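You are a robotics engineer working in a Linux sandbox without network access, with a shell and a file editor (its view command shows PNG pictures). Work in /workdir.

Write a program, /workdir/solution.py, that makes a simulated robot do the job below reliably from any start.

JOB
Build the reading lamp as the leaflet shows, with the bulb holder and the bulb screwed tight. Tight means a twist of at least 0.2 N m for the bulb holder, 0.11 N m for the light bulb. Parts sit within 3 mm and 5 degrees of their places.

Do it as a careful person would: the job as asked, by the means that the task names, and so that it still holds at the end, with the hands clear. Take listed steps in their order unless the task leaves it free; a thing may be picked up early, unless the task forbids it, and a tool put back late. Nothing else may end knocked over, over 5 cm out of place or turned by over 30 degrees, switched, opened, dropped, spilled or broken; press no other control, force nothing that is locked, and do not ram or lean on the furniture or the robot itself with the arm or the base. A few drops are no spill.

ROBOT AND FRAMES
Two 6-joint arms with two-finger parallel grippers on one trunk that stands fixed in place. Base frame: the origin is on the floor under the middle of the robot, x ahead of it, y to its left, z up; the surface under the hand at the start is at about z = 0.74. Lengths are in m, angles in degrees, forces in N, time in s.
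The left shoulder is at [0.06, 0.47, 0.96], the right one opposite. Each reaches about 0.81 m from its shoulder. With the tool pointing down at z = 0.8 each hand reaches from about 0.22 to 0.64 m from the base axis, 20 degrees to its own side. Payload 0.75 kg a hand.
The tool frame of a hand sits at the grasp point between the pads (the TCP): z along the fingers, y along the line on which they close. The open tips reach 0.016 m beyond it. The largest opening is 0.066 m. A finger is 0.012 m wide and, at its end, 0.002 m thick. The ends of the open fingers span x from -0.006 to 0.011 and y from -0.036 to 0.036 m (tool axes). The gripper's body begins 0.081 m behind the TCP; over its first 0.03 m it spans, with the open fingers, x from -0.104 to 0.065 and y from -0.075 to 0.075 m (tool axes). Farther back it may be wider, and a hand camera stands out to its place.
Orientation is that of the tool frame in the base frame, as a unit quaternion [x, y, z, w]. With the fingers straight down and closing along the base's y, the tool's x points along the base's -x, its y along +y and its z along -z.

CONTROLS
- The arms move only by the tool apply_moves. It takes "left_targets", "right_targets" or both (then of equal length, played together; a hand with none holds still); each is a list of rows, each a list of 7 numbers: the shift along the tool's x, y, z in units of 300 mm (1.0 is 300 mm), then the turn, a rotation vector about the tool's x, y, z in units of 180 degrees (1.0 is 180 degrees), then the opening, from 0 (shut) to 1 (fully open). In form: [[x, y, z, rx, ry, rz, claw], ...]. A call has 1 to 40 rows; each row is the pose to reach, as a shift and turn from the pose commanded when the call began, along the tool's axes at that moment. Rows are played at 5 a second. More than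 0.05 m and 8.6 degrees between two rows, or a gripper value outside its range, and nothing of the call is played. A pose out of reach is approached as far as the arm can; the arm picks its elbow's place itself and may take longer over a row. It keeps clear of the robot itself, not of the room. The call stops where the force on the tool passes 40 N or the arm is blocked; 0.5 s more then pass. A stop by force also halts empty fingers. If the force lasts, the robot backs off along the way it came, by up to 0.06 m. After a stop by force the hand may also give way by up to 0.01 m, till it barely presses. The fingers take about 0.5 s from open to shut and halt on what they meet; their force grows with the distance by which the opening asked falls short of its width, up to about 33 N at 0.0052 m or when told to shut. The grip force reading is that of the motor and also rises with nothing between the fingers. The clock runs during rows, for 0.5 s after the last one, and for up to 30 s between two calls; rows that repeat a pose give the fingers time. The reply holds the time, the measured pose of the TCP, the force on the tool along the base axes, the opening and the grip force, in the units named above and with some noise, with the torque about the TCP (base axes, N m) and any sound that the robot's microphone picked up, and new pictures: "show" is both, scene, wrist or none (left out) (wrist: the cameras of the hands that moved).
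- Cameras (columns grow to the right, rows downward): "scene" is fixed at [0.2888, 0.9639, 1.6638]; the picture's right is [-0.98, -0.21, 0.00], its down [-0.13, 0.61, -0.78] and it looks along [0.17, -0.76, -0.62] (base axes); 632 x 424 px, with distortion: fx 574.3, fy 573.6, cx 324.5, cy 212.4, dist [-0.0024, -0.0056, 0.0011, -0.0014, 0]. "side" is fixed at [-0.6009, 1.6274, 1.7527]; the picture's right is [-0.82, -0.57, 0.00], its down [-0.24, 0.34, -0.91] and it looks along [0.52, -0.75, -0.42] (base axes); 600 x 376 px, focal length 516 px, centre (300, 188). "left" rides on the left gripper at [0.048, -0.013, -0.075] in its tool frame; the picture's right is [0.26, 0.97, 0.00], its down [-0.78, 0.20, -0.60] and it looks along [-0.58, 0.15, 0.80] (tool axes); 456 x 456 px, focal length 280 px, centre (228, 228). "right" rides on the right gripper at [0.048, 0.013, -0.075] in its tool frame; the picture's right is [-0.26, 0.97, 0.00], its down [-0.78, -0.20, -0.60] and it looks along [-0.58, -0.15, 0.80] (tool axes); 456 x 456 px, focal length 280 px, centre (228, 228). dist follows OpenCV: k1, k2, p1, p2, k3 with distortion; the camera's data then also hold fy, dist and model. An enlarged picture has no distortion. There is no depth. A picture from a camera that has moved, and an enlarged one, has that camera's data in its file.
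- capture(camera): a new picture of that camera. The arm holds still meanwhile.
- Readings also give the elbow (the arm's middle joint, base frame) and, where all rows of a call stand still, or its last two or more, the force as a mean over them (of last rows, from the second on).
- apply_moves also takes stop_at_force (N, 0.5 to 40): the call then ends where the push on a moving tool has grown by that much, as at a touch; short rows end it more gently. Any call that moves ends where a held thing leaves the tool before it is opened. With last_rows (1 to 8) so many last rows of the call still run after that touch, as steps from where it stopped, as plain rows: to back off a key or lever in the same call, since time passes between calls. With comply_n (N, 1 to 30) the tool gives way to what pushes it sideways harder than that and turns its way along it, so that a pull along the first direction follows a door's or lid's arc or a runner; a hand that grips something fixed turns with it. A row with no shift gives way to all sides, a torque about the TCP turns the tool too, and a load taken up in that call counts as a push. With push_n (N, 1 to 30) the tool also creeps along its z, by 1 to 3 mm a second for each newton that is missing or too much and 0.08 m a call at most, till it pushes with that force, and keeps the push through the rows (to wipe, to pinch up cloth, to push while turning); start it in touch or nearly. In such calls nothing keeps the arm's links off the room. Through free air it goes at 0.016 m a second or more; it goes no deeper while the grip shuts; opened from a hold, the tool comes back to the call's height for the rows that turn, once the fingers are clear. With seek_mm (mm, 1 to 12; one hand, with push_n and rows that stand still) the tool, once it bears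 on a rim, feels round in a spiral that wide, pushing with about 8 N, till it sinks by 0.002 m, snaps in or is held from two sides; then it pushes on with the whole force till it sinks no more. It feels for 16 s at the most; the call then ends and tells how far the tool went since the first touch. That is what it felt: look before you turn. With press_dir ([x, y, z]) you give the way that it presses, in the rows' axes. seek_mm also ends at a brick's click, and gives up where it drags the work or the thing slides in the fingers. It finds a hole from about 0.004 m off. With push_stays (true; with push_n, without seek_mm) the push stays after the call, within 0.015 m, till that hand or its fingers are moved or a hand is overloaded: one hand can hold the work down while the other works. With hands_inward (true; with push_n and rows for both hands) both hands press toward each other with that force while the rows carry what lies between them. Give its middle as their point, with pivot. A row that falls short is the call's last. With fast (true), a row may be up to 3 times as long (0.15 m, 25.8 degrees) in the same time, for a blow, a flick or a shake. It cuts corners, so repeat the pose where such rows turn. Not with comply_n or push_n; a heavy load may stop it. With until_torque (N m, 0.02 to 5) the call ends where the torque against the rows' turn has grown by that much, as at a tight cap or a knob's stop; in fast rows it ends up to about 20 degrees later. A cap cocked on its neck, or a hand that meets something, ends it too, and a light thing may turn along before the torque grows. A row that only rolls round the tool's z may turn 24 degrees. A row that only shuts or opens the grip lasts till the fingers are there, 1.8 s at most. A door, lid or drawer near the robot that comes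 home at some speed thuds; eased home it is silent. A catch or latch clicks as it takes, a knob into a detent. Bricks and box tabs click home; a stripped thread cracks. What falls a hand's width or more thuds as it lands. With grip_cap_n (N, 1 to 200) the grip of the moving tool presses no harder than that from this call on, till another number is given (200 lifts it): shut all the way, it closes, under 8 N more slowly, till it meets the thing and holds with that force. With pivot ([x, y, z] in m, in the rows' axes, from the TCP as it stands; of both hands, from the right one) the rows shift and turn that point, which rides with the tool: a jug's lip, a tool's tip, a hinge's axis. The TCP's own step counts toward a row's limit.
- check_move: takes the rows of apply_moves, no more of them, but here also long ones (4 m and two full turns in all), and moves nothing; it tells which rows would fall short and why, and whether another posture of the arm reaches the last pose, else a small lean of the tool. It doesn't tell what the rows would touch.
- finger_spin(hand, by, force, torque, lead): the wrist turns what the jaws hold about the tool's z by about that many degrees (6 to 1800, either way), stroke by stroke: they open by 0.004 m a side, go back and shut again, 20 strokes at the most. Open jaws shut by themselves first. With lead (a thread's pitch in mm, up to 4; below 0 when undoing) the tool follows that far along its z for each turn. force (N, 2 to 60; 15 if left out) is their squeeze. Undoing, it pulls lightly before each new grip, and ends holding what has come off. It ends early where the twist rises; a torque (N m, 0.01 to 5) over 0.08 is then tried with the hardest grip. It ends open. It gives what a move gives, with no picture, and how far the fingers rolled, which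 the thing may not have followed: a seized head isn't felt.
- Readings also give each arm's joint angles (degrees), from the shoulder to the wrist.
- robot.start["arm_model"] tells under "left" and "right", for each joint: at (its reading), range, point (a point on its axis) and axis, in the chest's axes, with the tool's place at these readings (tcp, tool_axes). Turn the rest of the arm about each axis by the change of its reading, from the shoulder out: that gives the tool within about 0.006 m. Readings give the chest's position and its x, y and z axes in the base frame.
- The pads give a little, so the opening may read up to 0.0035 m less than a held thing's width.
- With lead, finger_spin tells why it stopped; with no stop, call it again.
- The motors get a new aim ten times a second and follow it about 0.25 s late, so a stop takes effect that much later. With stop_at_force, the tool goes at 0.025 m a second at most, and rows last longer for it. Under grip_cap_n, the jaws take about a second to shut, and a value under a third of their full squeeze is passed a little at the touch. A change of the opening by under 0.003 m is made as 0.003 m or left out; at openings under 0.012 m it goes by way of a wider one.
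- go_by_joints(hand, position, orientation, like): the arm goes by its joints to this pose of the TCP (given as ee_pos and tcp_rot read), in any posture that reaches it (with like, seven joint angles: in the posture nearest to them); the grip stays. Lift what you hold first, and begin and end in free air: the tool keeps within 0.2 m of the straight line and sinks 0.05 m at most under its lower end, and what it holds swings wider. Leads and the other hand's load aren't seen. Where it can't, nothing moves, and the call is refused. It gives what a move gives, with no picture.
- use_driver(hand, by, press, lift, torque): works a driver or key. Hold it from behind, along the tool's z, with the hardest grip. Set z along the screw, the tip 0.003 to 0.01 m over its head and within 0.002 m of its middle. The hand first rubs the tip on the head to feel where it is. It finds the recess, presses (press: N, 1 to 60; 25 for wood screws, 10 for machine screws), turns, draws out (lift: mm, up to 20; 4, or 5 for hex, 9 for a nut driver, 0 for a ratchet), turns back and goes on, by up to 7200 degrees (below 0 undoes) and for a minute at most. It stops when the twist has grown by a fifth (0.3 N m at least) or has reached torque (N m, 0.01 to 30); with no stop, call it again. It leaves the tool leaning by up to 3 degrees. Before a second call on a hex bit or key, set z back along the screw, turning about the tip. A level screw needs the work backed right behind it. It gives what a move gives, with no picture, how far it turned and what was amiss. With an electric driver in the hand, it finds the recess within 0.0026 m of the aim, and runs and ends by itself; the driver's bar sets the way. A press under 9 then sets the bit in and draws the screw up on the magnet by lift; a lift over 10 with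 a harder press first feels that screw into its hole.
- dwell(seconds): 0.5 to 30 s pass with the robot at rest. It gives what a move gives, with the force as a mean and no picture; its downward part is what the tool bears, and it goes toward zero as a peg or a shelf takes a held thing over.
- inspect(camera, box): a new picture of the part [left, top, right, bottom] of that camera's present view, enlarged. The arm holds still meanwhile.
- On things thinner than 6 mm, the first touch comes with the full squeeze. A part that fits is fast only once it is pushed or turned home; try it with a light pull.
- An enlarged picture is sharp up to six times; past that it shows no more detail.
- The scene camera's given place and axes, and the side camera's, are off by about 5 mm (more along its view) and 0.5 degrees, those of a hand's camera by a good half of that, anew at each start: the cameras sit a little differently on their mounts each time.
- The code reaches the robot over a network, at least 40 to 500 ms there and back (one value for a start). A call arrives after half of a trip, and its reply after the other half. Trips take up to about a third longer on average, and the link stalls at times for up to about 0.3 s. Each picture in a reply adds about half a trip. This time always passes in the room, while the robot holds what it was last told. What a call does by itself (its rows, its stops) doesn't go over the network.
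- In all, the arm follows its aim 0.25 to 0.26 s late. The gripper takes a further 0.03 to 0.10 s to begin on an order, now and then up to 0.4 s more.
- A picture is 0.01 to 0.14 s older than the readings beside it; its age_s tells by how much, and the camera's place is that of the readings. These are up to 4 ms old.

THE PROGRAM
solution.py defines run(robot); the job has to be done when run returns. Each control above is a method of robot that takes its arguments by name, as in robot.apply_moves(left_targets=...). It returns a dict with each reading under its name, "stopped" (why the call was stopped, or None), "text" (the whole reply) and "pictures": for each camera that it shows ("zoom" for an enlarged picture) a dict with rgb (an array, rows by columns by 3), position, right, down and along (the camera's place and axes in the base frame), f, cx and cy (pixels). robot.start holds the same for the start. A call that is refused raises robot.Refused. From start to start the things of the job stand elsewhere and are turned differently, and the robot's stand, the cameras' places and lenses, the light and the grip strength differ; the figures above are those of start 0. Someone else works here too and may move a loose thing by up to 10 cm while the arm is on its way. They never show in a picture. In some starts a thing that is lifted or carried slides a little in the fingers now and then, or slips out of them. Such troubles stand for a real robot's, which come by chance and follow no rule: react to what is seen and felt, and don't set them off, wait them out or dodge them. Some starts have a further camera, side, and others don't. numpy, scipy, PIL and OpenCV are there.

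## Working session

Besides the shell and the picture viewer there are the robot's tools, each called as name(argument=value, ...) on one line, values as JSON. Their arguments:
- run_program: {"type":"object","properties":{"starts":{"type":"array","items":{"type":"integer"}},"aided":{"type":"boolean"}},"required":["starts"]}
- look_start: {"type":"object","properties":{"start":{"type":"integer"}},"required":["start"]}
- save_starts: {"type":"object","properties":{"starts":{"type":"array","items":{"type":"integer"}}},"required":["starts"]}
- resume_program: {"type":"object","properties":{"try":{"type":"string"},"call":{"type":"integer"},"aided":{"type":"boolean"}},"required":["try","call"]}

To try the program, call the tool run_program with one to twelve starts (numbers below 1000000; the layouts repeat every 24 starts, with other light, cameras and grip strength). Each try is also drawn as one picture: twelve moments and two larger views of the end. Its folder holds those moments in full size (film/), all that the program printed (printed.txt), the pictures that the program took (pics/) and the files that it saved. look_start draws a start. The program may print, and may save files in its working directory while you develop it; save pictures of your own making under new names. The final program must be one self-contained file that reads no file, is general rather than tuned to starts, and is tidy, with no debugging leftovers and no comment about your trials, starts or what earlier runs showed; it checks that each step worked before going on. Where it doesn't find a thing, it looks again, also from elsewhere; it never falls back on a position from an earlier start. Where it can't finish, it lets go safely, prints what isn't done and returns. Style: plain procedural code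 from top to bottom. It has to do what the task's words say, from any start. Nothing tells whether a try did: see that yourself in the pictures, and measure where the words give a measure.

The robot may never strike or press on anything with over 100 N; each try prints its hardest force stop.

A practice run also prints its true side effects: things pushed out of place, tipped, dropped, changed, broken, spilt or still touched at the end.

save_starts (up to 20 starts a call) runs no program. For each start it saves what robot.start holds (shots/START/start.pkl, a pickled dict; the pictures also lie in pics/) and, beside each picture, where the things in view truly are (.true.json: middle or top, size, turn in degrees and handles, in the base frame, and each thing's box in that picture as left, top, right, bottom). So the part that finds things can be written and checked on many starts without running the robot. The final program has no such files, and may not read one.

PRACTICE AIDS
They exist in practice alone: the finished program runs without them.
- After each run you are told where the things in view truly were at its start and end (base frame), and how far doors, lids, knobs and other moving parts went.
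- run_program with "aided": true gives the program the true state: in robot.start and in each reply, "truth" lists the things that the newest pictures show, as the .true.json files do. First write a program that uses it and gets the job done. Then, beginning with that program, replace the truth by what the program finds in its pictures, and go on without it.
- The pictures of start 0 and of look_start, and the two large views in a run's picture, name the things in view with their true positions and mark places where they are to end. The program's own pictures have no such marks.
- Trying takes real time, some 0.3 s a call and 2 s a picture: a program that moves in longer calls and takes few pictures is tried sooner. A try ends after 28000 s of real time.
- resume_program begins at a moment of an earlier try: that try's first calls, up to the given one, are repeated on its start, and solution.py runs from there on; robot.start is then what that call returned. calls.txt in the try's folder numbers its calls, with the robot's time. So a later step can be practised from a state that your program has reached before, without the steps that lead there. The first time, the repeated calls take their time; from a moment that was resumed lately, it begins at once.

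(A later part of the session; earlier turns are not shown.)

```bash
cd /workdir; cat src/40_calib.py src/45_travel.py src/50_survey.py
```

```text
# ---------------------------------------------------------------- calibration

def measure_mount(hand, views):
    """The camera's mounting error as told by the open fingers' edges, and its information matrix."""
    arm = state[hand]
    grey = np.median([view["image"].mean(2, keepdims=True) for view in views], 0)
    view = {"f": views[0]["f"], "centre": views[0]["centre"], "image": 60 * np.log(grey + 8)}
    points, ahead = [], []
    for side in (1, -1):
        corners = finger_corners(side, views[0]["opening"])
        for a, b, first, last in FINGER_EDGES:
            for line, lead in ((points, 0), (ahead, 0.01)):
                line.extend(corners[a] + (corners[b] - corners[a]) * (np.linspace(first, last, 16)[:, None] + lead))

    def pixels_at(mount, line):
        placed = {**view, "eye": arm["camera_at"] + mount[:3], "axes": turned(mount[3:]) @ arm["camera_axes"]}
        return project(placed, np.array(line))

    mount, spread = np.zeros(6), np.array([3 * MM, 3 * MM, 4 * MM, 0.005, 0.005, 0.005])
    for reach in (24, 16, 10, 6, 3, 2, 2):
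        pixels = pixels_at(mount, points)
        normals = (pixels_at(mount, ahead) - pixels)[:, ::-1] * [1, -1]
        normals /= np.linalg.norm(normals, axis=1)[:, None]
        miss, clear = find_edges(view, pixels, normals, reach)
        J = np.stack([((pixels_at(mount + 1e-6 * e, points) - pixels) * normals).sum(1) / 1e-6 for e in np.eye(6)], 1)
        w = (clear > 0.02) / (1 + (2 * miss / reach) ** 2) / max(reach / 2, 2) ** 2
        information = (J.T * w) @ J + np.diag(spread ** -2)
        mount += np.linalg.solve(information, (J.T * w) @ miss - mount / spread ** 2)
    return mount, information


def adjust():
    """Find the joint offsets, the cameras' mounts and the parts' places that best explain all sightings."""
    sightings, noise = state["sightings"], 0.0015
    if len(sightings) < 6:
        raise Trouble("too few parts are seen")
    views = {id(view): view for view, _, _ in sightings}
    parts = list({id(part): part for _, part, _ in sightings}.values())
    index = {id(part): i for i, part in enumerate(parts)}
    middles = np.array([middle_of(part) for part in parts])

    def misses(x):
        errors = dict(zip(HANDS, x[:2 * ERRORS].reshape(2, -1)))
        cameras = {key: true_camera(view["hand"], view["q"], errors[view["hand"]]) for key, view in views.items()}
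        places = middles + x[2 * ERRORS:].reshape(-1, 3)
        local = np.array([(places[index[id(part)]] - cameras[id(view)][0]) @ cameras[id(view)][1] for view, part, _ in sightings])
        return (local[:, :2] / local[:, 2:] - [ray for _, _, ray in sightings]) / noise

    x = np.r_[state["left"]["errors"], state["right"]["errors"], np.zeros(middles.size)]
    expected = np.concatenate([np.r_[np.zeros(6), state[hand]["mount"][0], np.zeros(3)] for hand in HANDS] + [np.zeros(middles.size)])
    offsets, gripper = np.diag(np.radians([2, 0.7, 0.7, 3, 2, 3]) ** -2), np.eye(3) / (1.2 * MM) ** 2
    prior = block_diag(*[block_diag(offsets, state[hand]["mount"][1], gripper) for hand in HANDS],
                       *[np.diag(np.array([0.1, 0.1, 0.5 * MM]) ** -2)] * len(parts))
    for soft in (30, 10, 4, 2, 1.5, 1.5):
        now = misses(x)
        J = np.stack([(misses(x + 1e-6 * e) - now).ravel() / 1e-6 for e in np.eye(len(x))], 1)
        w = np.repeat(1 / (1 + (now ** 2).sum(1) / soft ** 2), 2)
        x = x - np.linalg.solve((J.T * w) @ J + prior, (J.T * w) @ now.ravel() + prior @ (x - expected))
    for hand, errors in zip(HANDS, x[:2 * ERRORS].reshape(2, -1)):
        state[hand]["errors"] = errors
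    for part, shift in zip(parts, x[2 * ERRORS:].reshape(-1, 3)):
        part["p"][:2] += shift[:2]
    for view in views.values():
        placed_view(view)
    return np.linalg.norm(misses(x), axis=1) * noise


def sight(view, parts, others, reaches):
    """The direction in which the view shows the middle of the first of these parts, which are about there, or None."""
    points, _, _, visible = outline(parts, view, others)
    if len(points) < 20 or visible.mean() < 0.75:
        return None
    fitted, share = fit_outline(parts, [view], [0.01, 0.01, 0.01, 1e-5, 1e-5, 0.03], reaches, others)
    local = (middle_of(fitted[0]) - view["eye"]) @ view["axes"]
    return local[:2] / local[2] if share > 0.3 else None


def calibrate(hand, views, parts):
    """Calibrate an arm from views of the parts, and correct the parts' places."""
    arm, earlier = state[hand], [entry for entry in state["sightings"] if entry[0]["hand"] != hand]
    arm["mount"] = measure_mount(hand, views)
    arm["errors"][6:12] = arm["mount"][0]
    rough = [(view, part, sight(view, [found], [], (4 * MM, 2 * MM))) for view in map(placed_view, views) for part in parts
             for score, found in search([view], part["kind"], part["p"], 0.06) if score > 0.25]
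    state["sightings"] = earlier + [entry for entry in rough if entry[2] is not None]
    adjust()
    for reaches in ((4 * MM, 2 * MM, MM), (2 * MM, MM)):
        fine = [(view, part, sight(view, [part], without(parts, part), reaches)) for view in map(placed_view, views) for part in parts]
        state["sightings"] = earlier + [entry for entry in fine if entry[2] is not None]
        misses = adjust()[len(earlier):]
    if len(misses) < 12 or np.median(misses) > 0.004:
        raise Trouble(f"the {hand} arm's pictures do not agree with each other")
    note(hand, np.percentile(misses * 280, [50, 90]), np.degrees(arm["errors"][:6]).round(2), arm["errors"][6:], len(parts))


# ---------------------------------------------------------------- keeping clear

def lamp():
    """The parts of the lamp as it stands now."""
    foot = state["foot"]
    return [thing(kind, foot["p"] + foot["R"][:, 2] * seat, foot["R"]) for kind, seat in state["built"]] if foot else []


def steps_left():
    return STEPS[len(state["built"]) - 2:]


def unconfirmed():
    """The next part, in a list, if it is neither in a hand nor known to lie loose, and so may be on the lamp."""
    kinds = [kind for kind, _ in steps_left()]
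    at_large = Counter(kinds) - Counter(part["kind"] for part in state["loose"] + [state[hand]["held"] for hand in HANDS] if part)
    return [thing(kind, on_axis(seat * MM)) for kind, seat in steps_left()[:1] if state["foot"] and kind in at_large]


def obstacles():
    return state["loose"] + lamp() + unconfirmed()


def on_axis(level):
    return state["foot"]["p"] + state["foot"]["R"][:, 2] * level


def level_of(part):
    """The height of a part's underside along the lamp."""
    return (part["p"] - state["foot"]["p"]) @ state["foot"]["R"][:, 2]


def clearance(p, R, width, parts, held=None):
    """The least distance between the gripper at this pose, with what it holds, and the parts, the table or the walls."""
    fingers = [a + (b - a) * share for side in (1, -1) for corners in [finger_corners(side, width)]
               for a, b in zip(corners[:4], corners[4:]) for share in np.linspace(0, 1.35, 12)]
    body = [(x, y, -0.081) for x in np.linspace(-0.104, 0.065, 18) for y in np.linspace(-0.075, 0.075, 16)]
    body += [(x, y, -0.15) for x in (-0.14, -0.04, 0.065) for y in (-0.075, 0.075)]
    camera = [(x, y, -0.07) for x in (0.03, 0.05, 0.07) for y in (-0.03, -0.01, 0.01, 0.03)]
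    points = p + np.vstack([fingers, body, camera, around(held, 0) if held else np.zeros((0, 3))]) @ R.T
    least = min(points[:, 2].min() - TABLE, *(np.maximum(low - points[:, :2], points[:, :2] - high).max(1).min() for low, high in WALLS))
    for part in parts:
        local = (points - part["p"]) @ part["R"]
        aside = np.hypot(local[:, 0], local[:, 1]) - radius(part["kind"]) * (1.42 if part["kind"] == "slab" else 1)
        above = np.maximum(local[:, 2] - height(part["kind"]), -local[:, 2])
        least = min(least, (np.hypot(np.maximum(aside, 0), np.maximum(above, 0)) + np.minimum(np.maximum(aside, above), 0)).min())
    return least


def way_is_clear(hand, stops):
    """Whether the hand passes everything no closer than it begins or ends, when it goes through these postures."""
    parts = obstacles()
    room = [clearance(*true_tool(hand, a + (b - a) * share), opening(hand), parts, state[hand]["held"])
            for a, b in zip(stops, stops[1:]) for share in np.linspace(0, 1, 25)]
    return min(room) > min(0.03, *(gap - 0.3 * abs(gap) for gap in (room[0], room[-1])))


def high_above(hand, q, share=1.0):
    """A posture well above everything, on the same bearing as q and at most this share as far out."""
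    p, R = true_tool(hand, q)
    shoulder = state[hand]["point"][1] * (1 - UP)
    for reach in share * np.array([1, 0.9, 0.8, 0.7, 0.6]):
        high = posture(hand, shoulder + (p * (1 - UP) - shoulder) * reach + UP * max(p[2], 1.12), R)
        if high is not None:
            return high
    return q


def route(hand, end):
    """The postures that lead to this one through free air, by way of higher and nearer ones where need be; or None."""
    start = joints(hand)
    (up, over), drawn_in = ([high_above(hand, q, share) for q in (start, end)] for share in (1.0, 0.7))
    ways = ([end], [up, end], [over, end], [up, over, end], [*drawn_in, end], [up, *drawn_in, over, end])
    return next((stops for stops in ways if way_is_clear(hand, [start, *stops])), None)


def travel(hand, end):
    stops = route(hand, end)
    if stops is None:
        raise Trouble(f"the {hand} hand has no clear way")
    for q in stops:
        swing_to(hand, q)
    call("dwell", seconds=0.5)  # pictures lag the readings, so let the arm come to rest


def jump(hand, p, R):
    end = posture(hand, p, R)
    if end is None:
        raise Trouble(f"the {hand} hand cannot reach {np.round(p, 3)}")
    travel(hand, end)


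def rise(hand, level):
    """Lift the tool to this height, drawing it toward the shoulder where it would be out of reach."""
    at, R = tool(hand)
    for pull in np.arange(0, 0.2, 0.02):
        high = at * (1 - UP) + UP * level - heading(bearing(hand, at)) * pull
        if level > at[2] and posture(hand, high, R) is not None:
            return glide(hand, high, step=0.02)


def side_of(hand):
    return 1 if hand == "left" else -1


def park(hand):
    p = np.array([0.3, 0.38 * side_of(hand), 1.08])
    jump(hand, p, attitude(bearing(hand, p), 10))


# ---------------------------------------------------------------- finding things

# Where a hand looks from: swing and tilt of the tool, its roll (degrees) and the camera's distance.
VANTAGES = [(0, 0, 0, 0.36), (0, 8, 75, 0.28), (50, 30, 100, 0.27), (0, 35, 160, 0.27), (0, 25, 0, 0.3),
            (-35, 25, -90, 0.27), (0, 8, -75, 0.28), (0, 0, 0, 0.26)]
LAMP_VANTAGES = [(0, 35, 120, 0.33), (0, 25, 0, 0.33), (-25, 35, -100, 0.33), (25, 45, 60, 0.36)]


def aim(hand, target, vantage):
    """Point the hand's camera at the target from a vantage; False where the arm cannot."""
    arm, (swing, tilt, roll, distance) = state[hand], vantage
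    R = attitude(bearing(hand, target) + swing, tilt, roll)
    p = target - R @ (distance * arm["camera_axes"] @ unit([0, -0.32, 1]) + arm["camera_at"])
    q = posture(hand, p, R)
    if q is None or p[2] < 0.91 or clearance(p, R, FULL_OPEN, obstacles()) < 0.03 or route(hand, q) is None:
        return False
    travel(hand, q)
    return True


def loose_parts(hand):
    return [part for part in state["loose"] if part["kind"] in KINDS[hand]]


def middle_of_side(hand):
    """Where the hand's parts lie, or the middle of its half of the work area if none is known."""
    places = [part["p"] for part in loose_parts(hand)] or [[0.53, 0.3 * side_of(hand), TABLE]]
    return np.r_[np.mean(places, 0)[:2], TABLE + 0.03]


def survey(hand):
    """Find the parts on the hand's side, calibrate the arm on them, and tell them apart by all the views together."""
    views, elsewhere = [], [part for part in state["loose"] if part["kind"] not in KINDS[hand]]
    state["loose"], state[hand]["errors"] = list(elsewhere), np.zeros(ERRORS)
    for vantage in VANTAGES:
        if aim(hand, middle_of_side(hand), vantage):
            views.append(look(hand))
            state[hand]["tint"] = measure_tint(views)
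            missing = list((Counter(KINDS[hand]) - Counter(part["kind"] for part in state["loose"])).elements())
            state["loose"] += identify(views[-1:], missing, middle_of_side(hand), 0.3, state["loose"])
    if len(views) < 3:
        raise Trouble(f"the {hand} hand cannot look over its parts")
    calibrate(hand, views, loose_parts(hand))
    state["loose"] = elsewhere + identify(views, KINDS[hand], middle_of_side(hand), 0.2, elsewhere)
    calibrate(hand, views, loose_parts(hand))


def follow_loose(view, centre):
    """Check the hand's loose parts against a view, and find those that were moved; gives all that are accounted for."""
    seen, missing = [], []
    for part in loose_parts(view["hand"]):
        score, _ = best_match([view], [part], 4 * MM, without(state["loose"], part))
        if score > 0:
            (seen if score > 0.3 else missing).append(part)
    known = [part for part in state["loose"] if not any(part is other for other in missing)]
    for found in identify([view], [part["kind"] for part in missing], centre, 0.27, known + lamp()[:1]):
        part = min((part for part in missing if part["kind"] == found["kind"]), key=lambda part: np.linalg.norm(part["p"] - found["p"]))
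        note("found", part["kind"], part["p"], found["p"], fit_loose(found, [view], 4 * MM, known)[0])
        if fit_loose(found, [view], 4 * MM, known)[0] > 0.42:
            part.update(found)
            seen, missing = seen + [part], without(missing, part)
    return seen


def fit_loose(part, views, half, others):
    """Fit a loose part within a square of this half width; gives how well the views bear it out (0 to 1), and the part."""
    lean, first = (1e-5, []) if upright(part) else (0.2, [8, 6, 4])
    _, found = best_match(views, [part], half, others)
    found, share = fit_outline(found, views, [4 * MM] * 3 + [lean] * 3, np.array(first + [4, 2.5, 1.5, 1, 0.6]) * MM, others)
    return (share + best_match(views, found, 0, others)[0]) / 2, found[0]


def right_way_round(hand, holder):
    """Look at the ends of a lying holder, and turn it about if its dark, wide socket is where its narrow bore should be."""
    axis, middle, evidence = holder["R"][:, 2], middle_of(holder), 0.0
    for sign in (1, -1):
        swing = math.degrees(math.atan2(-sign * axis[1], -sign * axis[0])) - bearing(hand, middle)
        if any(aim(hand, middle, (swing, tilt, 0, 0.28)) for tilt in (25, 12, 0)):
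            view = look_closely(hand, around(holder, 0.012))
            (seen,), share = fit_outline([holder], [view], [3 * MM] * 3 + [0.02] * 3, np.array([3, 2, 1, 0.6]) * MM, lamp())
            across = np.array([-6, 6, -10, 10])[:, None] * MM * unit(np.cross(axis, UP))
            end = middle_of(seen) + sign * axis * height("holder") / 2
            inner, outer = sample(view["image"], project(view, end + across)).reshape(2, -1).mean(1) + 3
            evidence += sign * share * np.clip(math.log(outer / inner) - 0.3, -0.3, 0.3)
            note("end", sign, share, inner, outer, evidence)
    return holder if evidence >= 0 else moved(holder, middle, np.zeros(3), UP * np.pi)


def study(hand, kind, p, others):
    """Look closely at a place from two sides; gives the part in the pose that it has there, or None."""
    views = []
    for vantage in VANTAGES[::-1]:
        if len(views) < 2 and aim(hand, p, vantage):
            views.append(look_closely(hand, around(thing(kind, p - UP * height(kind) / 2), 0.045)))
    fits = [fit_loose(pose, views, 0.025, others) for pose in resting_poses(kind, p) if views]
    note("studied", kind, [(round(a, 2), b["R"][:, 2].round(2)) for a, b in sorted(fits, key=lambda fit: -fit[0])[:4]], fits and fits[0][0])
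    quality, found = max(fits, key=lambda fit: fit[0] + 0.04 * upright(fit[1]), default=(0, None))
    if quality < 0.42:
        return None
    return right_way_round(hand, found) if kind == "holder" and lying(found) else found


def find(hand, part, after_mishap):
    """Look for a loose part, however it may lie, from one place after another; tells whether it was found."""
    beside_lamp = on_axis(0) + [0.1, 0.1 * side_of(hand), 0]
    for vantage in VANTAGES:
        for centre in [np.r_[p[:2], TABLE + 0.03] for p in (part["p"], middle_of_side(hand), beside_lamp)]:
            if not aim(hand, centre, vantage):
                continue
            view = look(hand)
            if any(each is part for each in follow_loose(view, centre)) and not after_mishap:
                return True
            others = without(state["loose"], part) + lamp()
            guesses = search([view], part["kind"], centre, 0.2, others, 5, fallen=True)
            fits = [fit_loose(guess, [view], 4 * MM, others) for score, guess in guesses if score > 0.2]
            for quality, guess in sorted(fits, key=lambda fit: -fit[0]):
                note("lost", quality, middle_of(guess), guess["R"][:, 2])
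                found = study(hand, part["kind"], middle_of(guess), others) if quality > 0.38 else None
                if found:
                    part.update(found)
                    return True
    return False


def refit_lamp(views, others=(), reaches=(5, 3, 2, 1, 0.6)):
    """Correct the lamp's place by the views, if they show it; gives the share of its outline that they show."""
    before, top = state["foot"], state["built"][-1][1]
    state["foot"] = thing("rod", on_axis(top) - UP * top, turned(UP * turn_of(before["R"])[2]))
    parts, share = fit_outline(lamp()[::-1], views, [8 * MM, 8 * MM, 3 * MM, 0.006, 0.006, 0.05], np.array(reaches) * MM, others)
    state["foot"] = parts[-1] if share > 0.3 else before
    return share


def spot_lamp(view, others=()):
    """Correct the lamp's place by one view, starting from where it was seen and from the best match close by."""
    fits = []
    for foot in (state["foot"], best_match([view], lamp(), 0.016, others)[1][0]):
        before, state["foot"] = state["foot"], foot
        fits.append((refit_lamp([view], others, (8, 5, 3, 2, 1, 0.6)), state["foot"]))
        state["foot"] = before
    share, foot = max(fits, key=lambda fit: fit[0])
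    note("lamp", [fit[0] for fit in fits], foot["p"] - before["p"])
    if share < 0.42:
        raise Trouble("the lamp is no longer where it was seen")
    state["foot"] = foot


def find_lamp(hand, centre, within):
    """Find the lamp, as far as it is built, in two views that agree on its place; gives these views."""
    earlier = None
    for vantage in LAMP_VANTAGES * 2:
        if not aim(hand, np.r_[centre[:2], TABLE + 0.07 + state["built"][-1][1] / 3], vantage):
            continue
        view, before = look(hand), state["foot"]
        state["foot"] = search_foot(view, np.r_[centre[:2], TABLE], within)
        if refit_lamp([view], unconfirmed(), (12, 8, 5, 3, 2)) < 0.45:
            note("lamp not found")
            state["foot"], within = before, min(max(within + 0.04, 0.15), 0.23)
            continue
        note("lamp found", state["foot"]["p"])
        if earlier and np.linalg.norm(state["foot"]["p"] - centre) < 0.015 and refit_lamp([earlier, view], unconfirmed()) > 0.45:
            return [earlier, view]
        earlier, centre, within = view, state["foot"]["p"], 0.025
    raise Trouble("the foot cannot be found")


def seen_on_lamp(views, kind, seat):
    """The part as the views show it on the lamp, at its seat or higher up; None if they do not."""
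    if refit_lamp(views, [thing(kind, on_axis(seat))]) < 0.4:
        return None
    part = thing(kind, on_axis(seat), state["foot"]["R"])
    lifts = np.arange(0, max(height("rod") - seat, 0.024), 1.5 * MM)[:, None] * part["R"][:, 2]
    part["p"] += lifts[sum(match(view, part, lifts, lamp())[0] for view in views).argmax()]
    aside, lean = (2 * MM, 0.04) if kind in ("sleeve", "shade") else (0.4 * MM, 0.01)
    (part,), share = fit_outline([part], views, [aside, aside, 2 * MM, lean, lean, 1e-5], np.array([4, 2.5, 1.5, 1, 0.6]) * MM, lamp())
    note("on lamp", kind, share, part["p"] - on_axis(seat), np.degrees(part["R"][:2, 2] - state["foot"]["R"][:2, 2]))
    return part if share > 0.42 else None


def in_place(part, seat):
    """Whether the part is down in its seat, which centres it, and not caught on a rim."""
    if part is None:
        return False
    off = (part["p"] - on_axis(seat)) @ state["foot"]["R"]
    return np.abs(off).max() < 5 * MM and part["R"][:, 2] @ state["foot"]["R"][:, 2] > math.cos(math.radians(4))
```

```bash
cd /workdir; cat src/60_handling.py src/90_run.py
```

```text
# ---------------------------------------------------------------- picking up

# The grip on each part: its height on the part, the tool's x and z there (mm), and the tool's tilts, best first.
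GRIP = {"collar": (8, 3.5, 12, (35, 28, 40, 20, 8)), "ball": (18, 3, 9, (30, 38, 22, 8)), "ring": (8, 3.5, 12, (25, 32, 15, 38, 5)),
        "drum": (13, 3, 10, (30, 38, 22, 8)), "cone": (8.5, 3.5, 12, (25, 32, 15, 38, 5)), "dish": (9, 3.5, 12, (25, 32, 15, 38, 5)),
        "holder": (22, 0.7, 12, (0,)), "bulb": (41, 0.7, 9, (0,)), "sleeve": (62, 3, 12, (0,)), "shade": (46, 3, 11, (22, 28, 15, 34))}


# Bare places on the table beside the foot's way, where a hand sets a part upright, and the push with which a hand bears down (N).
RIGHTING_PLACE = {"left": np.array([0.49, 0.02, TABLE]), "right": np.array([0.5, -0.14, TABLE])}
PUSH = 12


def grip_width(kind):
    return 0.02 if kind == "shade" else 2 * radius(kind)


def grip_point(part):
    return part["p"] + part["R"][:, 2] * GRIP[part["kind"]][0] * MM


def grip_place(part, R):
    _, x, z, _ = GRIP[part["kind"]]
    return grip_point(part) - R @ [x * MM, 0, z * MM]


def reaches_lamp(hand, tilt):
    return posture(hand, on_axis(0.22), attitude(bearing(hand, on_axis(0)), tilt)) is not None


def grip_attitudes(hand, part):
    """The tool's attitudes in which the part may be taken, the best first."""
    axis = part["R"][:, 2]
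    if lying(part):
        azimuth = math.degrees(math.atan2(axis[1], axis[0]))
        return [turned(axis * math.radians(side)) @ attitude(azimuth + swing, tilt)
                for swing in (0, 10, -10) for side in (0, 15, -15) for tilt in (-25, -12, 0, 15, 30)]
    tilts = [tilt for tilt in GRIP[part["kind"]][3] if reaches_lamp(hand, tilt)]
    return [turned(np.cross(UP, axis)) @ attitude(bearing(hand, part["p"]) + swing, tilt) for tilt in tilts
            for swing in (0, 20, -20, 40, -40, 60, -60) + ((90, -90, 120, -120) if tilt == 0 else ())]


def plan_grip(hand, part):
    """The tool's attitude and opening with which the part is best seen and reached past its neighbours; or None twice."""
    others, best = without(state["loose"], part) + lamp(), (-3 * MM, None, None)
    for spare in (0.01,) if lying(part) else (0.022, 0.012):
        width = min(grip_width(part["kind"]) + spare, FULL_OPEN)
        for R in grip_attitudes(hand, part):
            way = [grip_place(part, R) - R[:, 2] * back for back in (0, 0.03, 0.06, 0.09)]
            room = min(clearance(p, R, width, others) for p in way)
            hidden = any(hidden_by_part(other, grip_point(part)[None], way[1] + R @ state[hand]["camera_at"])[0] for other in others)
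            if room > best[0] and not hidden and all(q is not None and q[4] > 0.06 for q in (posture(hand, p, R) for p in way[::3])):
                best = room, R, width
                if room > 6 * MM:
                    return R, width
    return best[1:]


def refit_loose(part, views):
    """See in the last of these close views that a loose part is still there, and correct its place by all of them."""
    others = without(state["loose"], part)
    quality, found = fit_loose(part, views[-1:], 12 * MM, others)
    note("refit", part["kind"], quality, found["p"], found["p"] - part["p"], found["R"][:, 2])
    if quality < 0.38:
        raise Trouble(f"the {part['kind']} is no longer where it was seen")
    if len(views) > 1 and np.linalg.norm((found["p"] - part["p"])[:2]) < 5 * MM:
        found = fit_loose(part, views, 12 * MM, others)[1]
    part.update(found)


def held_part(hand):
    """The part in the hand, where it is now."""
    p, R = tool(hand)
    held = state[hand]["held"]
    return thing(held["kind"], p + R @ held["p"], R @ held["R"])


def hold(hand, part):
    p, R = tool(hand)
    state[hand]["held"] = thing(part["kind"], R.T @ (part["p"] - p), R.T @ part["R"])


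def holding(hand):
    return abs(opening(hand) + 1.5 * MM - grip_width(state[hand]["held"]["kind"])) < 4.5 * MM


def check_hold(hand):
    if not holding(hand):
        raise Trouble(f"the {state[hand]['held']['kind']} is not in the fingers")


def lean_of(hand):
    """The tool's tilt at which the held part is upright (degrees)."""
    x, _, z = state[hand]["held"]["R"][:, 2]
    return math.degrees(math.atan2(-x, -z))


def askew(hand):
    tilts = GRIP[state[hand]["held"]["kind"]][3]
    return not (-16 < lean_of(hand) < min(max(tilts) + 16, 45) and reaches_lamp(hand, lean_of(hand)))


def refit_held(hand, view):
    """Measure how the part lies in the fingers; where it is not clearly as before, see whether it has slid or swung."""
    check_hold(hand)
    before, R = held_part(hand), tool(hand)[1]
    spread, reaches = [3 * MM] * 3 + [0.06] * 3, np.array([5, 3, 2, 1.2, 0.8, 0.5, 0.4]) * MM
    slid = [(x, z, swing) for x in (0, -5, 5) for z in (0, -5, 5) for swing in (0, -0.3, 0.3)]
    swung = [(0, 0, swing * way) for swing in np.arange(0.5, 3, 0.2) for way in (-1, 1)]
    (found,), share = fit_outline([before], [view], spread, reaches[3:])
    for count, (x, z, swing) in enumerate(slid + swung):
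        if share > (0.8 if count == 0 else 0.6 if count < len(slid) else 0.36):
            break
        guess = moved(before, grip_point(before), R @ [x * MM, 0, z * MM], R[:, 1] * swing)
        (fitted,), fit = fit_outline([guess], [view], spread, reaches)
        if fit > share + 0.05:
            found, share = fitted, fit
    note("held", found["kind"], share, found["p"] - before["p"], "tilt", np.degrees(found["R"][:2, 2]), opening(hand))
    if share < 0.3:
        raise Trouble(f"the {found['kind']} is not seen in the fingers")
    hold(hand, found)


def lift_and_look(hand):
    check_hold(hand)
    glide(hand, tool(hand)[0] + UP * 0.03)
    refit_held(hand, look_closely(hand, around(held_part(hand), 0.008)))


def pick(hand, part):
    """Take a loose part up, measuring its place on the way down and again in the fingers."""
    R, width = plan_grip(hand, part)
    if R is None:
        raise Trouble(f"the {part['kind']} cannot be reached")
    stands_out = around(part, 0)[:, 2].max() - grip_point(part)[2]
    jump(hand, grip_place(part, R) - R[:, 2] * 0.09 + UP * 0.03, R)
    views = [look_closely(hand, around(part, 0.02))]
    refit_loose(part, views)
    glide(hand, grip_place(part, R) - R[:, 2] * max(0.035, stands_out + 0.02), R)
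    views.append(look_closely(hand, around(part, 0.012)))
    refit_loose(part, views)
    set_opening(hand, width)
    settle(hand, grip_place(part, R) - R[:, 2] * (stands_out + 0.01), R, 1.2 * MM, 3 * MM)
    settle(hand, grip_place(part, R), R, 0.7 * MM, MM)
    set_opening(hand, 0)
    hold(hand, part)
    state[hand]["taken_at"] = part, R
    state["loose"] = without(state["loose"], part)
    lift_and_look(hand)


def let_go(hand):
    """Open the fingers and draw them back."""
    state[hand]["held"] = None
    set_opening(hand, FULL_OPEN)
    p, R = tool(hand)
    glide(hand, p - R[:, 2] * 0.03)


def put_down(hand):
    """Set the held part back as it lay."""
    (part, R), held = state[hand]["taken_at"], state[hand]["held"]
    R = turned(np.cross(R @ held["R"][:, 2], part["R"][:, 2])) @ R
    p = part["p"] - R @ held["p"]
    jump(hand, p + UP * 0.11, R)
    settle(hand, p + UP * 0.025, R, MM, 3 * MM)
    glide(hand, p, R, step=0.005)
    state["loose"].append(part)
    let_go(hand)
    rise(hand, 0.93)


def make_way(hand, part):
    """Where a part is hemmed in, take its nearest neighbour to a free place in front of the shoulder."""
    def gap(p, other):
        return np.linalg.norm((middle_of(other) - p)[:2]) - radius(other["kind"])

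    neighbours = [other for other in without(loose_parts(hand), part) if upright(other) and gap(middle_of(part), other) < 0.1]
    if neighbours and plan_grip(hand, part)[0] is None:
        neighbour = min(neighbours, key=lambda other: gap(middle_of(part), other))
        places = [np.array([0.3, y * side_of(hand), TABLE]) for y in (0.28, 0.34, 0.4)]
        place = max(places, key=lambda p: min(gap(p, other) for other in obstacles()))
        pick(hand, neighbour)
        state[hand]["taken_at"] = thing(neighbour["kind"], place), attitude(bearing(hand, place), lean_of(hand))
        put_down(hand)
        raise Trouble(f"the {neighbour['kind']} stood in the way of the {part['kind']}")


def rolling_poses(hand, first_tilt):
    """The tool's poses while the held part rolls upright on the table, and the tool comes to its usual tilt."""
    held, place = state[hand]["held"], RIGHTING_PLACE[hand]
    azimuth, (level, _, _, tilts) = bearing(hand, place), GRIP[held["kind"]]
    leans = np.radians(np.linspace(lean_of(hand) - first_tilt, 0, 30))
    r, z = section(held["kind"]).T
    heights = np.array([((level * MM - z) * math.cos(lean) + r * abs(math.sin(lean))).max() for lean in leans])
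    travels = np.cumsum(heights * np.gradient(leans))
    attitudes = [attitude(azimuth, tilt) for tilt in np.linspace(first_tilt, tilts[0], len(leans))]
    return [(place + heading(azimuth) * ahead + UP * high - R @ grip_point(held), R) for ahead, high, R in zip(travels, heights, attitudes)]


def set_upright(hand):
    """Bring the lower edge of a part that lies askew in the fingers to the table, and let it stand; turn a bulb, which cannot."""
    kind = state[hand]["held"]["kind"]
    for first_tilt in sorted(range(-20, 80, 3), key=lambda tilt: abs(tilt - lean_of(hand))):
        poses = rolling_poses(hand, first_tilt)
        first, last = posture(hand, *poses[0]), posture(hand, *poses[-1])
        if first is not None and last is not None and min(clearance(p, R, opening(hand), obstacles()) for p, R in poses) > 8 * MM:
            break
    else:
        raise Trouble(f"there is no room to set the {kind} upright")
    (p, R), path = poses[0], [last]
    for pose in poses[::-1] + [(p + UP * lift, R) for lift in np.arange(0.004, 0.07, 0.004)]:
        path.insert(0, np.where([0, 1, 1, 0, 1, 0], true_joints(hand, *pose, path[0]), last))
    note("upright", lean_of(hand), first_tilt, np.degrees([path[0], last]).round())
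    rise(hand, 0.93)
    park(hand)
    travel(hand, path[0])
    part = thing(kind, poses[-1][0] + poses[-1][1] @ grip_point(state[hand]["held"]) - UP * GRIP[kind][0] * MM)
    if kind == "bulb" and abs(lean_of(hand) - first_tilt) < 35:
        set_opening(hand, 0, 20)
        play(hand, [holding_at(hand, q) for q in path[:-31]] + [holding_at(hand, q, PUSH) for q in path[-31:-30] * 4 + path[-31:]])
        set_opening(hand, 0)
        hold(hand, part)
        lift_and_look(hand)
    else:
        play(hand, [holding_at(hand, q) for q in path[:-31]] + [holding_at(hand, path[-31], PUSH / 3)] * 3)
        state["loose"].append(part)
        let_go(hand)
        rise(hand, 0.93)
        pick(hand, part)


# ---------------------------------------------------------------- the job

SETTERS = {"holder": screw_on, "bulb": screw_on, "sleeve": set_sleeve, "shade": set_shade}


def other_than(hand):
    return HANDS[hand == "left"]


def lose(kind, near):
    """Count a part among the loose ones again, to be looked for near a place."""
    state["twist"].pop(kind, None)
    state["loose"].append(thing(kind, np.r_[near[:2], resting(kind)]))


def back_off(hand):
    """Open the fingers, unless they hold a free part, and lift the hand above the lamp."""
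    held, here = state[hand]["held"], tool(hand)[0]
    if held and held["kind"] in state["twist"]:
        state["twist"][held["kind"]] = 0.0
    if held and not holding(hand) and np.linalg.norm((here - state["foot"]["p"])[:2]) > 0.05:
        lose(held["kind"], here)
    if held is None or held["kind"] in state["twist"] or not holding(hand):
        let_go(hand)
    top = max([0.9] + [part["p"][2] + height(part["kind"]) for part in lamp() + unconfirmed()])
    lowest = held_part(hand)["p"][2] if state[hand]["held"] else tool(hand)[0][2] - 0.03
    rise(hand, tool(hand)[0][2] + top + 0.012 - lowest)


def take_stock(hand, kind, seat, start_over):
    """After a mishap, get clear and see where the lamp and the part are; gives the part if it is on the lamp."""
    back_off(hand)
    if state[hand]["held"]:
        if start_over or state[hand]["held"]["kind"] != kind:
            put_down(hand)
        park(hand)
        find_lamp(other_than(hand), state["foot"]["p"], 0.025)
        park(other_than(hand))
    elif unconfirmed():
        mounted = seen_on_lamp(find_lamp(hand, state["foot"]["p"], 0.025), kind, seat)
        if mounted:
            return mounted
        lose(kind, state["foot"]["p"])
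    return None


def is_done(part, seat):
    return in_place(part, seat) and (part["kind"] not in THREAD or state["twist"].get(part["kind"], 0) >= THREAD[part["kind"]][3])


def work_with(hand):
    """Make this the hand at work, with the other one out of its way."""
    if state["at_work"] != hand:
        park(state["at_work"])
        state["at_work"] = hand


def fetch(kind, after_mishap):
    """Find a part and pick it up. The left hand takes the beads, the right one the rest and what the left cannot get at."""
    part = next((part for part in state["loose"] if part["kind"] == kind), None)
    if part is None:
        raise Trouble(f"the {kind} has not been seen")
    for hand in HANDS if kind in KINDS["left"] else ["right"]:
        work_with(hand)
        if find(hand, part, after_mishap):
            make_way(hand, part)
            if plan_grip(hand, part)[0] is not None:
                return pick(hand, part)
    raise Trouble(f"the {kind} cannot be found within reach")


def add_part(kind, seat):
    """Put a part on the lamp and see that it is in its place; after a mishap, look again and go on from there."""
    for attempt in range(10):
        try:
            mounted = take_stock(state["at_work"], kind, seat, attempt % 3 == 0) if attempt else None
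            if is_done(mounted, seat):
                return
            if not mounted and not state[state["at_work"]]["held"]:
                fetch(kind, attempt > 0)
            hand = state["at_work"]
            if mounted and kind in THREAD:
                screw_further(hand, mounted)
            else:
                if mounted:
                    take_off(hand, mounted)
                if askew(hand):
                    set_upright(hand)
                SETTERS.get(kind, thread_on)(hand, seat)
            if is_done(seen_on_lamp([look(hand)], kind, seat), seat):
                return
        except Trouble as trouble:
            print(f"Looking again, as {trouble}.")
    raise Trouble(f"the {kind} could not be put in its place")


def patiently(hand, step, *arguments):
    """Take a step, and after a mishap take it again."""
    for _ in range(2):
        try:
            return step(*arguments)
        except Trouble as trouble:
            print(f"Looking again, as {trouble}.")
            back_off(hand)
    return step(*arguments)


def get_ready():
    """Calibrate the arms, find the parts, and bring the foot within reach of both hands."""
    for hand in HANDS:
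        park(hand)
    for hand in HANDS:
        patiently(hand, survey, hand)
        park(hand)
    seen = [(patiently("right", fetch_foot), lamp())]
    park("right")
    seen.append((patiently("left", find_lamp, "left", state["foot"]["p"], 0.05), lamp()))
    link_arms(seen)


def build():
    for kind, seat in steps_left():
        note("=====", kind)
        add_part(kind, seat * MM)
        state["built"].append((kind, seat * MM))
    park(state["at_work"])


def stand_down(hand):
    """Put down what the hand holds and take it out of the way."""
    try:
        back_off(hand)
        if state[hand]["held"]:
            put_down(hand)
        park(hand)
    except Trouble as trouble:
        print(f"The {hand} hand stays where it is, as {trouble}.")


def run(robot):
    state.update(robot=robot, reading=dict(robot.start), solids={}, sightings=[], loose=[], foot=None,
                 built=[("rod", 0), ("slab", 0)], twist={}, at_work="left")
    for hand in HANDS:
        state[hand] = load_arm(robot.start, hand)
    try:
        get_ready()
        build()
        print("The lamp is built: the holder bore a twist of {holder:.2f} N m, the bulb {bulb:.2f} N m.".format(**state["twist"]))
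    except Trouble as trouble:
        print(f"Stopped, as {trouble}. Not done: {', '.join(kind for kind, _ in steps_left()) or 'clearing the hands'}.")
        for hand in HANDS:
            stand_down(hand)
```

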